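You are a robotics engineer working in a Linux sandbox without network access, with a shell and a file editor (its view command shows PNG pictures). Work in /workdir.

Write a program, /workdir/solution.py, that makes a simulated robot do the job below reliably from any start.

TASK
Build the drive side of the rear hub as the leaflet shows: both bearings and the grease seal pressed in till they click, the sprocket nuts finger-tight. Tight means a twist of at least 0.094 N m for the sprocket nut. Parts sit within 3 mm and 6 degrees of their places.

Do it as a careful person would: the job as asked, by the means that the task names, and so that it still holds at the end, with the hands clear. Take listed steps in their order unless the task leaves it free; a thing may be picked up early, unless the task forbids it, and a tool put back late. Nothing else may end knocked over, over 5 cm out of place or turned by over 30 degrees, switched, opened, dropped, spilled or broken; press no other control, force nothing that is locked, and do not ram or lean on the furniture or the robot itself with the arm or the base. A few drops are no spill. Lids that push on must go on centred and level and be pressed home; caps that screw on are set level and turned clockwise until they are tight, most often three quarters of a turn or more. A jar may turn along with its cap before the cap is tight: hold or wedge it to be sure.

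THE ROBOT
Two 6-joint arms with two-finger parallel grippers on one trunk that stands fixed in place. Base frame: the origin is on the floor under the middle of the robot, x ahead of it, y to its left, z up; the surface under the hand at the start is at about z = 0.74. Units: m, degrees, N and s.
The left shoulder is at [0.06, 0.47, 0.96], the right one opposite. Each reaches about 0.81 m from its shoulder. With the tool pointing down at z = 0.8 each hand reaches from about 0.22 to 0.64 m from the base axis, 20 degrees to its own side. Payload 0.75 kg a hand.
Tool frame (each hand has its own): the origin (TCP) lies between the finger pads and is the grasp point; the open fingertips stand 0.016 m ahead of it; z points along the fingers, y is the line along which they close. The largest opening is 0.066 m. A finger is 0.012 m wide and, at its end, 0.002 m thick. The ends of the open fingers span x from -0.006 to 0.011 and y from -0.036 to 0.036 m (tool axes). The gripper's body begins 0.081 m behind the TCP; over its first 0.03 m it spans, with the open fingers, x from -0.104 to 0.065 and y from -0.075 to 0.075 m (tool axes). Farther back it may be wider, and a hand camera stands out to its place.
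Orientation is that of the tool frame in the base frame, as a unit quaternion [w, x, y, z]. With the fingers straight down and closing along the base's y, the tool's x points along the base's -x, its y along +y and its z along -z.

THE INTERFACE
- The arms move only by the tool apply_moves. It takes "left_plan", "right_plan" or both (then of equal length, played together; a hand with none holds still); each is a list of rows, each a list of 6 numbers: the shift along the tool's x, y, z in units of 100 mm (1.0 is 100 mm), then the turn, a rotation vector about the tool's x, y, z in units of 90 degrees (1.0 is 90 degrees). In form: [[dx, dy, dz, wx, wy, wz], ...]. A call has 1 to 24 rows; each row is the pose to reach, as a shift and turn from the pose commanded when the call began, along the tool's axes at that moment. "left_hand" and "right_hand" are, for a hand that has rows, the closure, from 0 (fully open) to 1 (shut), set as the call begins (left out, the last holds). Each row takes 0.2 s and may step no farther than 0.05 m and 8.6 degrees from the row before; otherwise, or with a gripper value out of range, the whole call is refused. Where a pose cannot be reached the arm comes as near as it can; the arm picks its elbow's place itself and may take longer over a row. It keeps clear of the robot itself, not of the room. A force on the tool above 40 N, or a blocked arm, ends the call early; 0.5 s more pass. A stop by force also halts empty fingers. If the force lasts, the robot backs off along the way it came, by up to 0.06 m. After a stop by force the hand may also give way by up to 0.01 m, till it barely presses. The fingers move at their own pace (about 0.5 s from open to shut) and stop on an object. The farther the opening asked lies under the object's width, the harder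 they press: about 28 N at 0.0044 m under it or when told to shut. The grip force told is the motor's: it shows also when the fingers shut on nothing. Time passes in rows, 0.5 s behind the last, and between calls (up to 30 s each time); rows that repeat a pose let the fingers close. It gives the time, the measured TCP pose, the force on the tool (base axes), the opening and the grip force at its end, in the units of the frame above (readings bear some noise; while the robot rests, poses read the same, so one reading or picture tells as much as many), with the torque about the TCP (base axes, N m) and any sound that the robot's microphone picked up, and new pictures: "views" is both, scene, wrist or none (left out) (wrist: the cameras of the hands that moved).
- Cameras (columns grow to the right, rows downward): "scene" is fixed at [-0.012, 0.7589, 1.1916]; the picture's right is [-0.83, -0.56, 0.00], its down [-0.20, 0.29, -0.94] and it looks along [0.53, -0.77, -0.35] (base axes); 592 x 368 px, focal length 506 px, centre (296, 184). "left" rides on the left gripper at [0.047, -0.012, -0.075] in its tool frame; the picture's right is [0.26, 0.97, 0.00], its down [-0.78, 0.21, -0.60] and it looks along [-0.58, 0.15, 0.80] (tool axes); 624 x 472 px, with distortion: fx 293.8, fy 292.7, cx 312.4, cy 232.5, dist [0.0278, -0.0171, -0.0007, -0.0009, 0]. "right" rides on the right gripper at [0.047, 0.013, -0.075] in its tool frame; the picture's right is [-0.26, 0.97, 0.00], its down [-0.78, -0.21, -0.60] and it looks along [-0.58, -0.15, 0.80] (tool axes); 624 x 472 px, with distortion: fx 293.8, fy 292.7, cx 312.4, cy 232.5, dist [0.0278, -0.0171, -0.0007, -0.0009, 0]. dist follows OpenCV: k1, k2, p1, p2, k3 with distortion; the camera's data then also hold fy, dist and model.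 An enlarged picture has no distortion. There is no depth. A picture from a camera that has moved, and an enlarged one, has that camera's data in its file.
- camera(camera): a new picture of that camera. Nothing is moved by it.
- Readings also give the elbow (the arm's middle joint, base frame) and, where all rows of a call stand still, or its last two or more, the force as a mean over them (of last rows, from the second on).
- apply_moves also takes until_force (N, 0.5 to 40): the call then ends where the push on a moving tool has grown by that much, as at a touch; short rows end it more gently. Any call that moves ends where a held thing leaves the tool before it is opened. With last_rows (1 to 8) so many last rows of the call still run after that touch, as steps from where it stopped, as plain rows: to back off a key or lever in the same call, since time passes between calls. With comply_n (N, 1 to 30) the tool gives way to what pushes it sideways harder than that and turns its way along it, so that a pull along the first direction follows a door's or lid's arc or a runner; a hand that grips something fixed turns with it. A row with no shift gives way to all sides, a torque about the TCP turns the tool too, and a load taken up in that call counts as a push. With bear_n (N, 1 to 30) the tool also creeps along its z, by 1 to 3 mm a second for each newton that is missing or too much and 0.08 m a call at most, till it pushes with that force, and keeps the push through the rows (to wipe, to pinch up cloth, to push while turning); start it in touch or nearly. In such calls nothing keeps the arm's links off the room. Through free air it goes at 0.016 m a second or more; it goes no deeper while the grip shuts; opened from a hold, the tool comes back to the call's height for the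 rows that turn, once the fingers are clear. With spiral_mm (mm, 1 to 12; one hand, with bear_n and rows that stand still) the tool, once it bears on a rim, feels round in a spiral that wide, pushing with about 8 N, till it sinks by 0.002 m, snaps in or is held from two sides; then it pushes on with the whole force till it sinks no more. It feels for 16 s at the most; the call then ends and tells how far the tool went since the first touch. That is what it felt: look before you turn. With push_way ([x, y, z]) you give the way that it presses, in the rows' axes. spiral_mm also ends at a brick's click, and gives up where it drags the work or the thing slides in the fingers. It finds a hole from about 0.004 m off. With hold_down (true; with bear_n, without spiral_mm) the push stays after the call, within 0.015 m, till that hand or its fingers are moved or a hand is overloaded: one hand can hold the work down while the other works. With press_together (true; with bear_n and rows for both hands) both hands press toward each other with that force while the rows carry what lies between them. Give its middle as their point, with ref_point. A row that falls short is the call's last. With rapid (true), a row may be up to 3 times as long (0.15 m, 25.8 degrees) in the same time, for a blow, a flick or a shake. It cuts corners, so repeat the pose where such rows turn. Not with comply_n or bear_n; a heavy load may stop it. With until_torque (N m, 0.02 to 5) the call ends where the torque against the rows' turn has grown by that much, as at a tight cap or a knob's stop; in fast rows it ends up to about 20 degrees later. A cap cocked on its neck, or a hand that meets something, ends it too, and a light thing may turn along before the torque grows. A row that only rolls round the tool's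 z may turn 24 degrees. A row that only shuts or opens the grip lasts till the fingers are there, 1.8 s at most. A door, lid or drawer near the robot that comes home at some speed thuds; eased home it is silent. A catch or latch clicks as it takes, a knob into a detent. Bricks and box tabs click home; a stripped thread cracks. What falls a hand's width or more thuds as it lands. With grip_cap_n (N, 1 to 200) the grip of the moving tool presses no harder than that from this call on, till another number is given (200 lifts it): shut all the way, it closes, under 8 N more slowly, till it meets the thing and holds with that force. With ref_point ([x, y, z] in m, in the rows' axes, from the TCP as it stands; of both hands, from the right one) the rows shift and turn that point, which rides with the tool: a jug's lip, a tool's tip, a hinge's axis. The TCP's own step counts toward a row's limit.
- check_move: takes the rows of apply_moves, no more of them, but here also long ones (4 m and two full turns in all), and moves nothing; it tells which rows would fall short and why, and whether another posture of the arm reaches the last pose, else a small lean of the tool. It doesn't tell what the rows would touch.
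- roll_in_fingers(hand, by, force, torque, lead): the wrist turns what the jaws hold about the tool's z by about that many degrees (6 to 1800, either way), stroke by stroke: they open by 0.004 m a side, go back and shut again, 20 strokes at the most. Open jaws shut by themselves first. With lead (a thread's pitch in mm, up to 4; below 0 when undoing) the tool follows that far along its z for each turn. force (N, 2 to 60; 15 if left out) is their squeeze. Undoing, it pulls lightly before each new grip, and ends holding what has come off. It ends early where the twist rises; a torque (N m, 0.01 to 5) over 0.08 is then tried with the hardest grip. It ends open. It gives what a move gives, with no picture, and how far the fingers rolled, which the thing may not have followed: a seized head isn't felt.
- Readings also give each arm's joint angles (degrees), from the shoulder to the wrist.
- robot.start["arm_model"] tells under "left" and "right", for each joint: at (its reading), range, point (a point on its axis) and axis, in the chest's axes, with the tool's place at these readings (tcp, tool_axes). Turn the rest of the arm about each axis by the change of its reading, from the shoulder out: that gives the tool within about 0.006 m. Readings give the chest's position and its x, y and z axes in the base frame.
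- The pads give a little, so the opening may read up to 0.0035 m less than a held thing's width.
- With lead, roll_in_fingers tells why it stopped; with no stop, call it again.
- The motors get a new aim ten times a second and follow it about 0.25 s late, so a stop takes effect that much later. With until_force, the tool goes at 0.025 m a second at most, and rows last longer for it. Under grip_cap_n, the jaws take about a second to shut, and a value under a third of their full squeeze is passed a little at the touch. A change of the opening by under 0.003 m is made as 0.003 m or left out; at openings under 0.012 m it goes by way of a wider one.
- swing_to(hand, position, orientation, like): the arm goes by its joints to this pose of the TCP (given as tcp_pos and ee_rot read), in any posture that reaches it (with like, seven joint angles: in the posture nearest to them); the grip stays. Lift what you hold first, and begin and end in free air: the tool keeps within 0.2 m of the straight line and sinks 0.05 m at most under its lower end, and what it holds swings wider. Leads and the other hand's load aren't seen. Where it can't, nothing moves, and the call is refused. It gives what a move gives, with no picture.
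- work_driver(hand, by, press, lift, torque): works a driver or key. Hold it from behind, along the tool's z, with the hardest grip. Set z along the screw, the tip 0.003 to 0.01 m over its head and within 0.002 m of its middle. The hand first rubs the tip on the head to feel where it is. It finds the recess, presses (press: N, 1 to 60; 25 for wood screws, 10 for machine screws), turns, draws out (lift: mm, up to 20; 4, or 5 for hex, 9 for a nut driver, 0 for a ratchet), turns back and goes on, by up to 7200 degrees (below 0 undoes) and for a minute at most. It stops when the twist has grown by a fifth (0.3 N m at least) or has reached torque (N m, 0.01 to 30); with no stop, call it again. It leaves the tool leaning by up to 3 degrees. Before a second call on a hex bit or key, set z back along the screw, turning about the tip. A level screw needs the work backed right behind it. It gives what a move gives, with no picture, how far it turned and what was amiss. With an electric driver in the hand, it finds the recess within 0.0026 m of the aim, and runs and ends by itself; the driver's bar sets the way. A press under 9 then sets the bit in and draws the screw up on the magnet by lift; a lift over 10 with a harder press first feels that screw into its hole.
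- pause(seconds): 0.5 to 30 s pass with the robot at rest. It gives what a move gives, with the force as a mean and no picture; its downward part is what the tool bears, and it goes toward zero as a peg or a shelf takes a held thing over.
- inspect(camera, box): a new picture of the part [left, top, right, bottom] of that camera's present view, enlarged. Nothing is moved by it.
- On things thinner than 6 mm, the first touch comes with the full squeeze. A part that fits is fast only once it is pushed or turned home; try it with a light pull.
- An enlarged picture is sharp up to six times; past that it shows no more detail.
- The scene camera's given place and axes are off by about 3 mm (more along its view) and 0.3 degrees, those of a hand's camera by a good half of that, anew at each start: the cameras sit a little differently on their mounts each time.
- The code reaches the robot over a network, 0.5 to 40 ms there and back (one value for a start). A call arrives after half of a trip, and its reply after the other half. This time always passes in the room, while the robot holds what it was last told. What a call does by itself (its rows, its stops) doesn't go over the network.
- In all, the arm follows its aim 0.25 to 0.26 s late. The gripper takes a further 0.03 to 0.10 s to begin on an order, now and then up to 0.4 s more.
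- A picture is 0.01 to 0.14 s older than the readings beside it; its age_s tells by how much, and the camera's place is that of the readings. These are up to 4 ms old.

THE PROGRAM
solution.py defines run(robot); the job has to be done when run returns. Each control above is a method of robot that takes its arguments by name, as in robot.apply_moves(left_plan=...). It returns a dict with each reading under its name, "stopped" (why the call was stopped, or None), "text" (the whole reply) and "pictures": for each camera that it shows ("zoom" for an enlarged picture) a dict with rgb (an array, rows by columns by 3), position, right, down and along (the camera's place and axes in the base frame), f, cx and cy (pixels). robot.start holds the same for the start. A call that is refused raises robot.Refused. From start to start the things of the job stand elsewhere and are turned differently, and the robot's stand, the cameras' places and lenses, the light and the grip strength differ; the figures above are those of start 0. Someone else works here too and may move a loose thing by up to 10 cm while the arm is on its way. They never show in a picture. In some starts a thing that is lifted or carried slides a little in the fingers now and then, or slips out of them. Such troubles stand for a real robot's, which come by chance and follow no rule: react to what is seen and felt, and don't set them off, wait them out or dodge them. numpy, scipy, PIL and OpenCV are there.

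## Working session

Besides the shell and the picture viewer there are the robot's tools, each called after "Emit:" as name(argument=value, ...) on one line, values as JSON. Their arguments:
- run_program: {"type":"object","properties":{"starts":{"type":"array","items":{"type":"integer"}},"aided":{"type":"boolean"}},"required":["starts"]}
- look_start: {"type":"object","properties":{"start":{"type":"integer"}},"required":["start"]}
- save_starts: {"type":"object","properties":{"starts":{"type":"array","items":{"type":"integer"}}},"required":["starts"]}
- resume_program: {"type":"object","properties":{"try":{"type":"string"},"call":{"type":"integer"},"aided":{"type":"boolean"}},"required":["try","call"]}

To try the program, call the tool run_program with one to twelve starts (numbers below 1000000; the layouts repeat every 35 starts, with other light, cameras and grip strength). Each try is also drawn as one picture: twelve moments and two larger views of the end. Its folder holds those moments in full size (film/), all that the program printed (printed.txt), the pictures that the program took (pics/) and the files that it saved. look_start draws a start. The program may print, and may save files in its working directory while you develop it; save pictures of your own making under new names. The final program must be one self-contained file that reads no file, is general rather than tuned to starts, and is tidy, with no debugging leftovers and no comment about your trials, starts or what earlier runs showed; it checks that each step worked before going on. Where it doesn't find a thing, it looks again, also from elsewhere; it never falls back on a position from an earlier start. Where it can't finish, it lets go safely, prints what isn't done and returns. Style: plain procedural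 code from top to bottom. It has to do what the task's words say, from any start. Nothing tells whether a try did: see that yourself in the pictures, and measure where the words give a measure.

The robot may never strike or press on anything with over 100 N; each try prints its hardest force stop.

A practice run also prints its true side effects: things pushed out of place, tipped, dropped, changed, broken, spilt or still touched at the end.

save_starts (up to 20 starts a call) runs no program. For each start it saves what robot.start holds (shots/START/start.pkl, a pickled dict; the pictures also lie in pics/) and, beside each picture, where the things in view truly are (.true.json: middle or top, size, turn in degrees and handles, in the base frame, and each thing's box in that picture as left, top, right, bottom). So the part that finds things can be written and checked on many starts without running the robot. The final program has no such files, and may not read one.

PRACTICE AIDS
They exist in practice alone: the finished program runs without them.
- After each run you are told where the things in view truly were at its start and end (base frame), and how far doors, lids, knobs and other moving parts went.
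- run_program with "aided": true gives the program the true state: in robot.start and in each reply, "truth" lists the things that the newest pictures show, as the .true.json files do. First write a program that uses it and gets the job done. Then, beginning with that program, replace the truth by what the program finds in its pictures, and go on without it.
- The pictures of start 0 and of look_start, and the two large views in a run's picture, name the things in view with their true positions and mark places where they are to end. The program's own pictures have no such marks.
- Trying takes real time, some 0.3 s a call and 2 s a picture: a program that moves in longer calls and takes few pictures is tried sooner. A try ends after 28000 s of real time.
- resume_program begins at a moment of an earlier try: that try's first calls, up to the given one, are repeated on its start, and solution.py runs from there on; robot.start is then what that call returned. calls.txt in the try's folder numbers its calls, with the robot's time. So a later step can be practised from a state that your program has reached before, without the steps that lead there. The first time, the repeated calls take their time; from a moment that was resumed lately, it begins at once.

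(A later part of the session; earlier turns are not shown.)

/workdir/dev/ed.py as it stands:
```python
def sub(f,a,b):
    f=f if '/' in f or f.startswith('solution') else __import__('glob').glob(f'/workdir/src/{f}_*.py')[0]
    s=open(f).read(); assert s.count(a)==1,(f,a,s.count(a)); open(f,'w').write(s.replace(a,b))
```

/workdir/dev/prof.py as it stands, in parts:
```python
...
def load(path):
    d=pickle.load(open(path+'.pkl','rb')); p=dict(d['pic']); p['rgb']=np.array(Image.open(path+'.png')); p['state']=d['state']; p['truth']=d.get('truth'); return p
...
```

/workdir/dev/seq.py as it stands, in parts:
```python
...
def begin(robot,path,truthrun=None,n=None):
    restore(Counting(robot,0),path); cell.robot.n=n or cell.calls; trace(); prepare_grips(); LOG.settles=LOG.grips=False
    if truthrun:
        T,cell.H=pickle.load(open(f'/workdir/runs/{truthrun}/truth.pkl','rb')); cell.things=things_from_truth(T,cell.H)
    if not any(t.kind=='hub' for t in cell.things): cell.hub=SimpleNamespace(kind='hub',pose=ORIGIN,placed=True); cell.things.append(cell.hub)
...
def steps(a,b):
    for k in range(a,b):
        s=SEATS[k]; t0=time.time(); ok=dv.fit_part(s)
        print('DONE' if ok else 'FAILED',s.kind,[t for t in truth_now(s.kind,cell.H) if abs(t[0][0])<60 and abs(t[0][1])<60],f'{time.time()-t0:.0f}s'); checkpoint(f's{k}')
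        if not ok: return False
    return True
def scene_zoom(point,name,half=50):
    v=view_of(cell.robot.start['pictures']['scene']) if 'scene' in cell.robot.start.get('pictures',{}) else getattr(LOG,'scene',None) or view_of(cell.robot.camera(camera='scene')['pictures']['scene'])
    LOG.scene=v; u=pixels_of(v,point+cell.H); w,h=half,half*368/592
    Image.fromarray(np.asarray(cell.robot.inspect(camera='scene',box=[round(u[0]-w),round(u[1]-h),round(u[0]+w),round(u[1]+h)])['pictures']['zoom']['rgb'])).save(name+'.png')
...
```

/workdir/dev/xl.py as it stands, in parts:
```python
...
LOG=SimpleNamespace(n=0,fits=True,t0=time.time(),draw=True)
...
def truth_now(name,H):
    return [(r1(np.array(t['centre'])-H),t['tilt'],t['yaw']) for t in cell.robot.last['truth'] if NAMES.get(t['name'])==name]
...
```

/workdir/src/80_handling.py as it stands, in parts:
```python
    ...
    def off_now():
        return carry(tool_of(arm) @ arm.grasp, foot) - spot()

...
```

```bash
cd /workdir; python3 - <<'E'
import sys,pickle; sys.path.insert(0,'dev')
from ed import sub
T,H=pickle.load(open('/workdir/runs/017_start0/truth.pkl','rb'))
print([(t['name'],t['size'],t['foot_top_z']) for t in T if t['name'] in('grease seal','sealing ring','sprocket nut','sprocket carrier')])
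sub('80','''        if off_now()[2] < entry - 0.6 * depth:
            break
''','''        if off_now()[2] < entry - 0.6 * depth or thing.kind == "seal" and np.hypot(*off_now()[:2]) < 0.5 * MM:
            break
''')
E
cat > solution.py <<'E'
import sys; sys.path.insert(0,'/workdir/dev')
from seq import *
def run(robot):
    begin(robot,'044_start0/s9')
    p0=dv.see_placed
    def sp(*a):
        r=p0(*a); print(truth_now('seal',cell.H)); scene_zoom(UP*.11,f'h{LOG.n:03d}'); return r
    dv.see_placed=sp
    steps(10,13)
E
```

```text
[('sealing ring', [0.053, 0.053, 0.003], [0.763, 0.766]), ('sprocket carrier', [0.125, 0.125, 0.04], [0.749, 0.789]), ('grease seal', [0.04, 0.04, 0.008], [0.749, 0.756]), ('sprocket nut', [0.013, 0.015, 0.01], [0.749, 0.759]), ('sprocket nut', [0.013, 0.015, 0.01], [0.749, 0.759]), ('sprocket nut', [0.013, 0.015, 0.01], [0.749, 0.759])]
```

Emit:
resume_program(try="044_start0", call=426, aided=true)

```text
start 0: the program ran to its end; ended at 705 s after 95 calls; force stops 0; side effects: none; picture: runs/051_start0/film.png
truly, at the start (base frame, m): distance tube middle [0.63, 0.356, 0.772], turned -63.0 degrees; sealing ring middle [0.6, 0.3, 0.765], turned -90.0 degrees; cush rubber middle [0.46, 0.147, 0.759], turned 121.0 degrees; cush rubber middle [0.473, 0.337, 0.759], turned -98.0 degrees; cush rubber middle [0.503, 0.24, 0.759], turned 101.0 degrees; cush rubber middle [0.393, 0.245, 0.759], turned 92.0 degrees; flanged sleeve middle [0.356, 0.146, 0.756], turned -144.0 degrees; sprocket carrier middle [0.575, -0.185, 0.769], turned -90.0 degrees; axle collar middle [0.346, 0.085, 0.759], turned 138.0 degrees; rear sprocket middle [0.423, -0.27, 0.762], turned -90.0 degrees; hub bearing middle [0.643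, 0.251, 0.755], turned 49.0 degrees; carrier bearing middle [0.657, -0.305, 0.753], turned -119.0 degrees; grease seal middle [0.517, -0.301, 0.753], turned 2.0 degrees; sprocket nut middle [0.404, 0.067, 0.754], turned -90.0 degrees; sprocket nut middle [0.351, -0.093, 0.754], turned -132.0 degrees; sprocket nut middle [0.561, 0.16, 0.754], turned -86.0 degrees
truly, at the end (base frame, m): sprocket carrier middle [0.53, 0.0, 0.837], turned 0.0 degrees; axle collar middle [0.53, 0.0, 0.859], turned 167.0 degrees; rear sprocket middle [0.423, -0.27, 0.762], turned -90.0 degrees; carrier bearing middle [0.53, 0.0, 0.843], turned -26.0 degrees; grease seal middle [0.53, 0.0, 0.853], turned -50.0 degrees; sprocket nut middle [0.404, 0.067, 0.754], turned -90.0 degrees; sprocket nut middle [0.351, -0.093, 0.754], turned -132.0 degrees; sprocket nut middle [0.561, 0.16, 0.754], turned -86.0 degrees; sprocket nut middle [0.577, 0.124, 0.754], turned 99.0 degrees; rear hub middle [0.53, 0.0, 0.813], turned -90.0 degrees; hub job board middle [0.495, 0.0, 0.754], turned -90.0 degrees; bearing driver middle [0.39, 0.3, 0.78], turned -90.0 degrees; leaflet middle [0.853, 0.016, 0.873], turned -99.0 degrees
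== seal right [ -0.  -0. 101.] cost 0.5 1.5 tilt 33 roll 0 rise 6
   in [1.4 0.8 1.2] [ 1.  -1.1  0.3] 1.7
   in [1.6 1.2 1.7] [0.  0.2 0.1] 1.7
   rise 6.3 4.5
   seen seal 0.99 336 [ 0.2  0.1  1.6  0.6  0.4 -0. ]
[([0.0, 0.0, 105.0], 0, -52.0)]
  !! 480 apply_moves heard: snap, snap
   pressed 20 [ 2.5  2.   0.4  1.8  0.3 -1.1]
   seen seal 0.99 336 [-0.  -0.1  0.6  0.5  0.4 -0. ]
[([-1.0, 0.0, 104.0], 0, -50.0)]
DONE seal [([-1.0, 0.0, 104.0], 0, -50.0)] 178s
CHECKPOINT s10 486
== collar right [  0.   0. 100.] cost 0.5 0.7 tilt 33 roll 0 rise 2
   in [-0.4 -0.4 -1.1] [-0.4 -1.1 -5.6] 6.0
   rise 3.2 0.5
   seen collar 0.99 193 [0.2 0.2 1.9 0.2 0.  0. ]
[([0.0, 0.0, 104.0], 0, -50.0)]
FAILED collar [([0.0, 0.0, 110.0], 0, 167.0)] 99s
CHECKPOINT s11 521
```

```bash
cd /workdir; ls; wc -l src/*.py dev/*.py; cat solution.py
```

```text
__pycache__
dev
pics
runs
shots
solution.py
src
start0
tools_view.py
   100 src/10_geometry.py
   183 src/20_shapes.py
    43 src/30_hand_shape.py
   193 src/40_vision.py
    81 src/45_parts.py
    79 src/50_arm.py
   217 src/60_motion.py
   168 src/70_looking.py
   185 src/75_planning.py
   273 src/80_handling.py
    89 src/90_job.py
     9 dev/an.py
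    37 dev/armsim.py
    44 dev/ba.py
    69 dev/ba2.py
    17 dev/bore.py
    19 dev/cam.py
    37 dev/dv.py
     3 dev/ed.py
    52 dev/explib.py
    12 dev/fit1.py
    23 dev/fit2.py
    14 dev/fit3.py
    20 dev/fit4.py
    22 dev/flex0.py
    29 dev/flex1.py
    32 dev/flex2.py
    11 dev/hubmodel.py
    26 dev/kin.py
     9 dev/m.py
    11 dev/mnt.py
    14 dev/ortho.py
     9 dev/plot.py
    23 dev/pock.py
    17 dev/prof.py
    14 dev/rect.py
    32 dev/seq.py
    37 dev/tp.py
    61 dev/xl.py
    20 dev/zoff.py
  2334 total
import sys; sys.path.insert(0,'/workdir/dev')
from seq import *
def run(robot):
    begin(robot,'044_start0/s9')
    p0=dv.see_placed
    def sp(*a):
        r=p0(*a); print(truth_now('seal',cell.H)); scene_zoom(UP*.11,f'h{LOG.n:03d}'); return r
    dv.see_placed=sp
    steps(10,13)
```

```bash
cd /workdir; cat src/10_geometry.py src/20_shapes.py src/45_parts.py
```

```text
import itertools
import math
from types import SimpleNamespace

import cv2
import numpy as np
from scipy.spatial.transform import Rotation

MM = 0.001
DEG = math.pi / 180
UP = np.array([0.0, 0.0, 1.0])
ORIGIN = np.eye(4)


# ---------------------------------------------------------------- poses (4 x 4 matrices)

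def unit(v):
    v = np.asarray(v, float)
    return v / (np.linalg.norm(v, axis=-1, keepdims=True) + 1e-12)


def turn(vector):
    return cv2.Rodrigues(np.array(vector, float))[0]


def spin(axis, angles):
    """Rotation matrices about the y (1) or z (2) axis, for any array of angles."""
    i, j = (2, 0) if axis == 1 else (0, 1)
    result = np.zeros(np.shape(angles) + (3, 3))
    result[..., axis, axis] = 1
    result[..., i, i] = result[..., j, j] = np.cos(angles)
    result[..., j, i] = np.sin(angles)
    result[..., i, j] = -result[..., j, i]
    return result


def turn_vector(rotation):
    return Rotation.from_matrix(rotation).as_rotvec()


def pose_of(position=(0, 0, 0), rotation=None):
    pose = np.eye(4)
    pose[:3, 3] = position
    if rotation is not None:
        pose[:3, :3] = rotation
    return pose


def inverse(pose):
    return pose_of(-pose[:3, :3].T @ pose[:3, 3], pose[:3, :3].T)


def carry(pose, points):
    return np.asarray(points) @ pose[:3, :3].T + pose[:3, 3]


def shifted(pose, shift):
    return pose_of(pose[:3, 3] + shift, pose[:3, :3])


def nudged(pose, step):
    """The pose shifted by step[:3] and turned about its own origin by step[3:], in outer axes."""
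    return pose_of(pose[:3, 3] + step[:3], turn(step[3:]) @ pose[:3, :3])


def step_between(start, end):
    return np.r_[end[:3, 3] - start[:3, 3], turn_vector(end[:3, :3] @ start[:3, :3].T)]


def turn_onto(a, b):
    """The smallest rotation that takes direction a to direction b."""
    axis = np.cross(a, b)
    if np.linalg.norm(axis) < 1e-9:
        axis = np.cross(a, [0.6, 0.8, 0.1])
    return turn(unit(axis) * angle_between(a, b))


def angle_between(a, b):
    return math.atan2(np.linalg.norm(np.cross(a, b)), float(np.dot(a, b)))


def wrapped(angle, period=2 * math.pi):
    return (angle + period / 2) % period - period / 2


def heading(angle):
    return np.array([math.cos(angle), math.sin(angle), 0.0])


def bearing_of(vector):
    return math.atan2(vector[1], vector[0])


def cross_matrix(v):
    return np.array([[0, -v[2], v[1]], [v[2], 0, -v[0]], [-v[1], v[0], 0]])


def lever(offset):
    """Takes a shift and turn about one point to the same motion about another that lies `offset` away."""
    return np.block([[np.eye(3), -cross_matrix(offset)], [np.zeros((3, 3)), np.eye(3)]])


# ---------------------------------------------------------------- solids, given in millimetres

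def lathe(profile, x=0.0, y=0.0, paint="grey"):
    """A solid of revolution; the (radius, height) corners run counter-clockwise."""
    corners = np.array(profile, float) * MM
    ahead = np.roll(corners, -1, 0)
    normals = unit((ahead - corners)[:, ::-1] * [1, -1])
    centre = np.array([x, y, 0.0]) * MM
    points, tangents, outward = [], [], []
    for (radius, height), normal in zip(corners, unit(normals + np.roll(normals, 1, 0))):
        if radius > 0:
            angles = np.linspace(0, 2 * math.pi, 20 if radius < 5 * MM else 48 if radius < 15 * MM else 96, endpoint=False)
            radial = np.c_[np.cos(angles), np.sin(angles), 0 * angles]
            points.append(centre + radius * radial + height * UP)
            tangents.append(np.cross(UP, radial))
            outward.append(normal[0] * radial + normal[1] * UP)
    return SimpleNamespace(round=True, corners=corners, ahead=ahead, normals=normals, centre=centre, paint=paint,
                           points=np.vstack(points), tangents=np.vstack(tangents), outward=np.vstack(outward), cord=0.0)


def cord_ring(radius, cord, paint):
    """A ring of round cord, which shows no edges but its silhouette."""
    solid = lathe(polygon(cord, 6, 30 * DEG, (radius, cord)), paint=paint)
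    solid.cord, solid.radius = cord * MM, radius * MM
    return solid


def prism(outline, bottom, top, paint="grey", spacing=2.0, bevel=0.0, holes=()):
    """An upright prism with bevelled top edges; the (x, y) corners of each loop run counter-clockwise."""
    loops = [np.array(outline, float) * MM] + [np.array(hole, float)[::-1] * MM for hole in holes]
    corners, ahead, behind = (np.vstack([np.roll(loop, k, 0) for loop in loops]) for k in (0, -1, 1))
    normals, before = (unit(side[:, ::-1] * [1, -1]) for side in (ahead - corners, corners - behind))
    bottom, top, bevel = bottom * MM, top * MM, bevel * MM
    inset = corners - bevel * (normals + before) / (1 + (normals * before).sum(1, keepdims=True))
    lines = []
    for k, (a, b, normal) in enumerate(zip(corners, ahead, normals)):
        lines.append((np.r_[a, top - bevel], np.r_[b, top - bevel], np.r_[normal, 1]))
        lines.append((np.r_[a, bottom], np.r_[b, bottom], np.r_[normal, 0.5]))
        if bevel:
            lines.append((np.r_[inset[k], top], np.r_[inset[(k + 1) % len(inset)], top], UP))
        if normal @ before[k] < 0.8 and top - bottom > 7 * MM:
            lines.append((np.r_[a, bottom], np.r_[a, top - bevel], np.r_[normal + before[k], 0]))
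    points, tangents, outward = line_samples(lines, spacing * MM)
    return SimpleNamespace(round=False, corners=corners, ahead=ahead, normals=normals, bottom=bottom, top=top,
                           bevel=bevel, paint=paint, points=points, tangents=tangents, outward=outward, cord=0.0)


def line_samples(lines, spacing):
    points, tangents, outward = [np.zeros((0, 3))], [np.zeros((0, 3))], [np.zeros((0, 3))]
    for a, b, normal in lines:
        count = max(1, round(float(np.linalg.norm(b - a)) / spacing))
        points.append(a + (np.arange(count)[:, None] + 0.5) / count * (b - a))
        tangents.append(np.tile(unit(b - a), (count, 1)))
        outward.append(np.tile(unit(normal), (count, 1)))
    return np.vstack(points), np.vstack(tangents), np.vstack(outward)


def ring_profile(inner, outer, bottom, top, inner_chamfer, outer_chamfer):
    a, b = inner_chamfer, outer_chamfer
    return [(inner + a, bottom), (outer - b, bottom), (outer, bottom + b), (outer, top - b), (outer - b, top),
            (inner + a, top), (inner, top - a), (inner, bottom + a)]


def rectangle(x0, x1, y0, y1, angle=0.0):
    return np.array([(x0, y0), (x1, y0), (x1, y1), (x0, y1)]) @ turn(UP * angle)[:2, :2].T


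def polygon(radius, count, angle=0.0, middle=(0, 0)):
    return [(radius * heading(angle + k * 2 * math.pi / count))[:2] + middle for k in range(count)]


def flank_lines(solid, eye):
    """Where the walls of a solid of revolution turn away from an eye."""
    eye = eye - solid.centre
    distance, towards = math.hypot(eye[0], eye[1]) + 1e-9, bearing_of(eye)
    lines = []
    for a, b, (n_r, n_z) in zip(solid.corners, solid.ahead, solid.normals):
        if abs(n_r) > 0.5 and a[0] > 0 and abs(b[1] - a[1]) > 2.5 * MM:
            cosine = (a[0] - n_z / n_r * (eye[2] - a[1])) / distance
            if n_r > 0 and abs(cosine) < 1:
                for side in (-1, 1):
                    radial = heading(towards + side * math.acos(cosine))
                    lines.append((solid.centre + a[0] * radial + a[1] * UP, solid.centre + b[0] * radial + b[1] * UP,
                                  n_r * radial + n_z * UP))
    return lines


def edges_of(solid, eye):
    """Points, directions and outward normals of the edges and silhouettes of a solid for an eye."""
    if solid.cord:
        radial = spin(2, np.arange(0, 360, 3) * DEG)[:, :, 0]
        core, tangents = solid.radius * radial + solid.cord * UP, np.cross(UP, radial)
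        outward = unit(np.cross(tangents, eye - core))
        return [(core + side * solid.cord * outward, tangents, side * outward) for side in (-1, 1)]
    flanks = [line_samples(flank_lines(solid, eye), 1.2 * MM)] if solid.round else []
    return [(solid.points, solid.tangents, solid.outward)] + flanks


def first_hit(solid, starts, ways):
    """For each ray start + t * way the least t > 0 at which it meets the solid's skin, or infinity."""
    a, b = solid.corners, solid.ahead
    z0, dz = starts[:, 2:], ways[:, 2:] + 1e-12
    with np.errstate(divide="ignore", invalid="ignore"):
        if solid.round:
            flat, way = starts[:, :2] - solid.centre[:2], ways[:, :2]
            pp, pw, ww = ((u * v).sum(1, keepdims=True) for u, v in ((flat, flat), (flat, way), (way, way)))
            level = np.abs(b[:, 1] - a[:, 1]) < 1e-9
            t = (a[level, 1] - z0) / dz
            radius = np.sqrt(pp + 2 * pw * t + ww * t * t)
            hits = [np.where((radius - a[level, 0]) * (radius - b[level, 0]) <= 0, t, np.inf)]
            wall = ~level & (a[:, 0] + b[:, 0] > 0)
            a, b = a[wall], b[wall]
            slope = (b[:, 0] - a[:, 0]) / (b[:, 1] - a[:, 1])
            r0, dr = a[:, 0] + slope * (z0 - a[:, 1]), slope * dz
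            qa, qb, qc = ww - dr * dr, pw - r0 * dr, pp - r0 * r0
            root = np.sqrt(qb * qb - qa * qc)
            for t in ((-qb - root) / qa, (-qb + root) / qa):
                height = z0 + t * dz
                hits.append(np.where((height - a[:, 1]) * (height - b[:, 1]) <= 0, t, np.inf))
        else:
            side, top = b - a, solid.top - solid.bevel
            dx, dy = a[:, 0] - starts[:, :1], a[:, 1] - starts[:, 1:2]
            cross = ways[:, :1] * side[:, 1] - ways[:, 1:2] * side[:, 0]
            t = (dx * side[:, 1] - dy * side[:, 0]) / cross
            along = (dx * ways[:, 1:2] - dy * ways[:, :1]) / cross
            crossing = (along >= 0) & (along < 1)
            height = z0 + t * dz
            hits = [np.where(crossing & (height >= solid.bottom) & (height <= top), t, np.inf)]
            for level in (solid.bottom, top):
                cap = (level - z0) / dz
                hits.append(np.where((crossing & (t > cap)).sum(1, keepdims=True) % 2 == 1, cap, np.inf))
        hits = np.hstack(hits)
        return np.where(hits > 0, hits, np.inf).min(1)


def polygon_distance(solid, flat):
    """Signed distance of plane points to a solid's section."""
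    a, side = solid.corners, solid.ahead - solid.corners
    dx, dy = flat[:, :1] - a[:, 0], flat[:, 1:] - a[:, 1]
    along = np.clip((dx * side[:, 0] + dy * side[:, 1]) / ((side ** 2).sum(1) + 1e-18), 0, 1)
    squares = (dx - along * side[:, 0]) ** 2 + (dy - along * side[:, 1]) ** 2
    crossings = ((dy >= 0) != (dy >= side[:, 1])) & ((dx * side[:, 1] - dy * side[:, 0]) * side[:, 1] < 0)
    skin = (a[:, 0] + solid.ahead[:, 0] > 0) | (not solid.round)
    return np.sqrt(squares[:, skin].min(1)) * (1 - 2 * (crossings.sum(1) % 2))


def distance_to(solid, points):
    if solid.round:
        return polygon_distance(solid, np.c_[np.hypot(*(points - solid.centre).T[:2]), points[:, 2]])
    aside = polygon_distance(solid, points[:, :2])
    above = np.maximum(solid.bottom - points[:, 2], points[:, 2] - solid.top)
    return np.hypot(np.maximum(aside, 0), np.maximum(above, 0)) + np.minimum(np.maximum(aside, above), 0)


def clearance(clouds, radii, bodies, enough):
    """For each cloud of balls its least distance to the bodies (solids and a pose each), up to `enough`."""
    count, size = clouds.shape[:2]
    least = np.full(count, enough)
    points, radii = clouds.reshape(-1, 3), np.tile(radii, count)
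    order = np.argsort(points[:, 2] - radii)
    points, radii, owners = points[order], radii[order], order // size
    feet, reach = points[:, 2] - radii, radii + enough
    for solids, pose in bodies:
        for solid in solids:
            hull = carry(pose, solid.points)
            low, high = hull.min(0), hull.max(0)
            near = np.arange(np.searchsorted(feet, high[2] + enough))
            for axis in (1, 0):
                near = near[np.abs(points[near, axis] - (low + high)[axis] / 2) < (high - low)[axis] / 2 + reach[near]]
            if len(near):
                np.minimum.at(least, owners[near], distance_to(solid, carry(inverse(pose), points[near])) - radii[near])
    return least


def hidden_by(solids, points, eye):
    """Which points an eye cannot see for these solids (all in the solids' frame)."""
    hidden = np.zeros(len(points), bool)
    for solid in solids:
        rest = np.flatnonzero(~hidden)
        hidden[rest] = first_hit(solid, points[rest], eye - points[rest]) < 1
    return hidden


# ---------------------------------------------------------------- the hub, its tray and the parts

HUB = [lathe([(0, 50), (6, 50), (6, 127.5), (4.5, 129), (0, 129)]),
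       lathe([(10.3, 19.5), (75, 19.5), (75, 22.5), (62.5, 22.5), (62.5, 53), (75, 53), (75, 56), (65, 56), (65, 83.3),
              (64.3, 84), (60.1, 84), (58.9, 82.8), (58.9, 61), (29, 61), (29, 79), (28, 80), (23, 80), (23, 85.4),
              (22.3, 86.1), (19.7, 86.1), (18.7, 85.1), (18.7, 74), (11.3, 74), (10.3, 73)]),
       prism(rectangle(-95, 95, -85, 85), 0, 9.7, "blue", spacing=4.1)]
HUB += [prism(rectangle(27, 61, -3.05, 3.05, (45 + 90 * k) * DEG), 61, 81, spacing=2.3, bevel=1.5) for k in range(4)]
SLAB = [prism(rectangle(-189.8, 119.8, -389.9, 389.9), -9, 0, spacing=3.1)]
TRAY = [prism(rectangle(-189.8, 119.8, y, y + 11.5), 0, 19.3, spacing=3.1) for y in (378.4, -389.9)]
TRAY += [lathe([(0, 0), (25.5, 0), (25.5, 14.2), (22.5, 14.2), (22.5, 16), (0, 16)], 70, 300)]
PROPS = [lathe([(31, 0), (48, 0), (48, 9.8), (31, 9.8)], -107, -270)]
TABLE = -9 * MM
STUDS = [50 * heading(k * 90 * DEG)[:2] for k in range(4)]
RUBBER_HALF = np.array([(-13.55, 3.6), (14, 3.6), (11.9, 15.9), (7.4, 27.1), (0, 37.9), (-13.55, 24.8)])
TEETH = [(radius * heading((k + share) * 2 * math.pi / 34))[:2] for k in range(34)
         for share, radius in ((-0.08, 72.2), (0.08, 72.2), (0.3, 65.5), (0.5, 64.5), (0.7, 65.5))]


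def bearing_solids(inner, outer, shield, paint):
    return [lathe([(inner + 0.7, 0), (shield[0], 0), (shield[1], 0), (outer - 0.8, 0), (outer, 0.8), (outer, 11.2),
                   (outer - 0.8, 12), (shield[1], 12), (shield[0], 12), (inner + 0.7, 12), (inner, 11.3), (inner, 0.7)],
                  paint=paint)]


def kind_of(solids, mass, spots=((0, 0),), top=None, folds=0, flips=False):
    """`spots` are places on a part's top for a fingertip to push on, and `folds` is the number of turns about its
    axis that leave it the same, 0 for a round one."""
    points = np.vstack([solid.points for solid in solids])
    skin = points[np.unique(np.round(points / (2.5 * MM)), axis=0, return_index=True)[1]]
    height, radius = points[:, 2].max(), np.hypot(*points.T[:2]).max()
    return SimpleNamespace(solids=solids, mass=mass, folds=folds, flips=flips, skin=skin, height=height, radius=radius,
                           reach=math.hypot(radius, height / 2),
                           spots=np.c_[np.array(spots) * MM, np.full(len(spots), top * MM if top else height)])


KINDS = {
    "hub": kind_of(HUB, 1.0, folds=1),
    "tube": kind_of([lathe(ring_profile(6.2, 9.75, 0, 46.5, 1, 0.8), paint="black")], 0.06, polygon(8.3, 12), flips=True),
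    "hub bearing": kind_of(bearing_solids(6.15, 18.5, (9, 15.65), "red"), 0.06, polygon(14, 12), flips=True),
    "rubber": kind_of([prism(RUBBER_HALF, 1.1, 20, "black", 1.4, 1.15),
                       prism(RUBBER_HALF[::-1] * [1, -1], 1.1, 20, "black", 1.4, 1.15),
                       prism(rectangle(-12.2, 12.6, -3.6, 3.6), 0, 4.6, "black")], 0.03,
                      [(x, side * y) for x, y in ((-8, 11), (7, 10), (-8, 22), (2, 25)) for side in (-1, 1)], folds=1),
    "O-ring": kind_of([cord_ring(25, 1.5, "green")], 0.002, polygon(25.5, 16), flips=True),
    "sleeve": kind_of([lathe([(6.65, 0), (11.2, 0), (11.5, 0.3), (11.5, 2.5), (8.3, 2.5), (8.3, 13.7), (7.5, 14.5),
                              (6.65, 14.5), (6.25, 14.1), (6.25, 0.4)], paint="brass")], 0.015, polygon(7.6, 12)),
    "carrier": kind_of([lathe([(16, 17.3), (62.5, 17.3), (62.5, 20.6), (61.5, 21.6), (26.9, 21.6), (26.9, 38.2),
                               (26.4, 38.7), (20.2, 38.7), (20.2, 19.7), (16, 19.7)])]
                       + [lathe([(0, 21.6), (3.8, 21.6), (3.8, 39.2), (3, 40), (0, 40)], *stud, "black") for stud in STUDS]
                       + [prism(rectangle(32, 57, -3, 3, k * 90 * DEG), 0, 17.3, spacing=4) for k in range(4)], 0.25,
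                       polygon(50, 8, 22.5 * DEG), 21.6, folds=4),
    "carrier bearing": kind_of(bearing_solids(8.55, 20, (11.2, 17.35), "blue"), 0.065, polygon(14.5, 12), flips=True),
    "seal": kind_of([lathe(ring_profile(12.4, 20, 0, 7.7, 1.2, 0.4), paint="brown")], 0.008, polygon(16.5, 12), flips=True),
    "collar": kind_of([lathe(ring_profile(6.2, 12, 0, 20, 1, 1))], 0.05, polygon(9.3, 12), flips=True),
    "sprocket": kind_of([prism(TEETH, 0, 5.9, spacing=3.7, holes=[polygon(27.7, 40)] + [
        polygon(4.4, 12, middle=stud) for stud in STUDS] + [
        polygon(11.3, 24, middle=49 * heading((45 + k * 90) * DEG)[:2]) for k in range(4)])], 0.3,
                        polygon(58, 8, 20 * DEG), folds=2),
    "nut": kind_of([lathe([(4.3, 0), (8.15, 0), (8.15, 1.2), (4.3, 1.2)], paint="brass"),
                    prism(polygon(7.5, 6), 1.2, 10, "brass", 0.9, holes=[polygon(4.3, 20)])], 0.008, folds=6),
    "driver": kind_of([lathe([(0, 0), (18, 0), (18, 51), (21, 51), (21, 60), (19, 62), (0, 62)], paint="yellow")], 0.08),
}


def middle_of(kind, pose):
    return carry(pose, UP * KINDS[kind].height / 2)


def obstacles(*ignored):
    return [(TRAY + PROPS, ORIGIN)] + [(KINDS[thing.kind].solids, thing.pose) for thing in cell.things
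                                       if not any(thing is other for other in ignored)]


def floor_under(points, margin=0.0):
    """The height of the tray or the table under each point."""
    corners = SLAB[0].corners
    inside = (points[..., :2] > corners.min(0) - margin) & (points[..., :2] < corners.max(0) + margin)
    return np.where(inside.all(-1), 0.0, TABLE)
```

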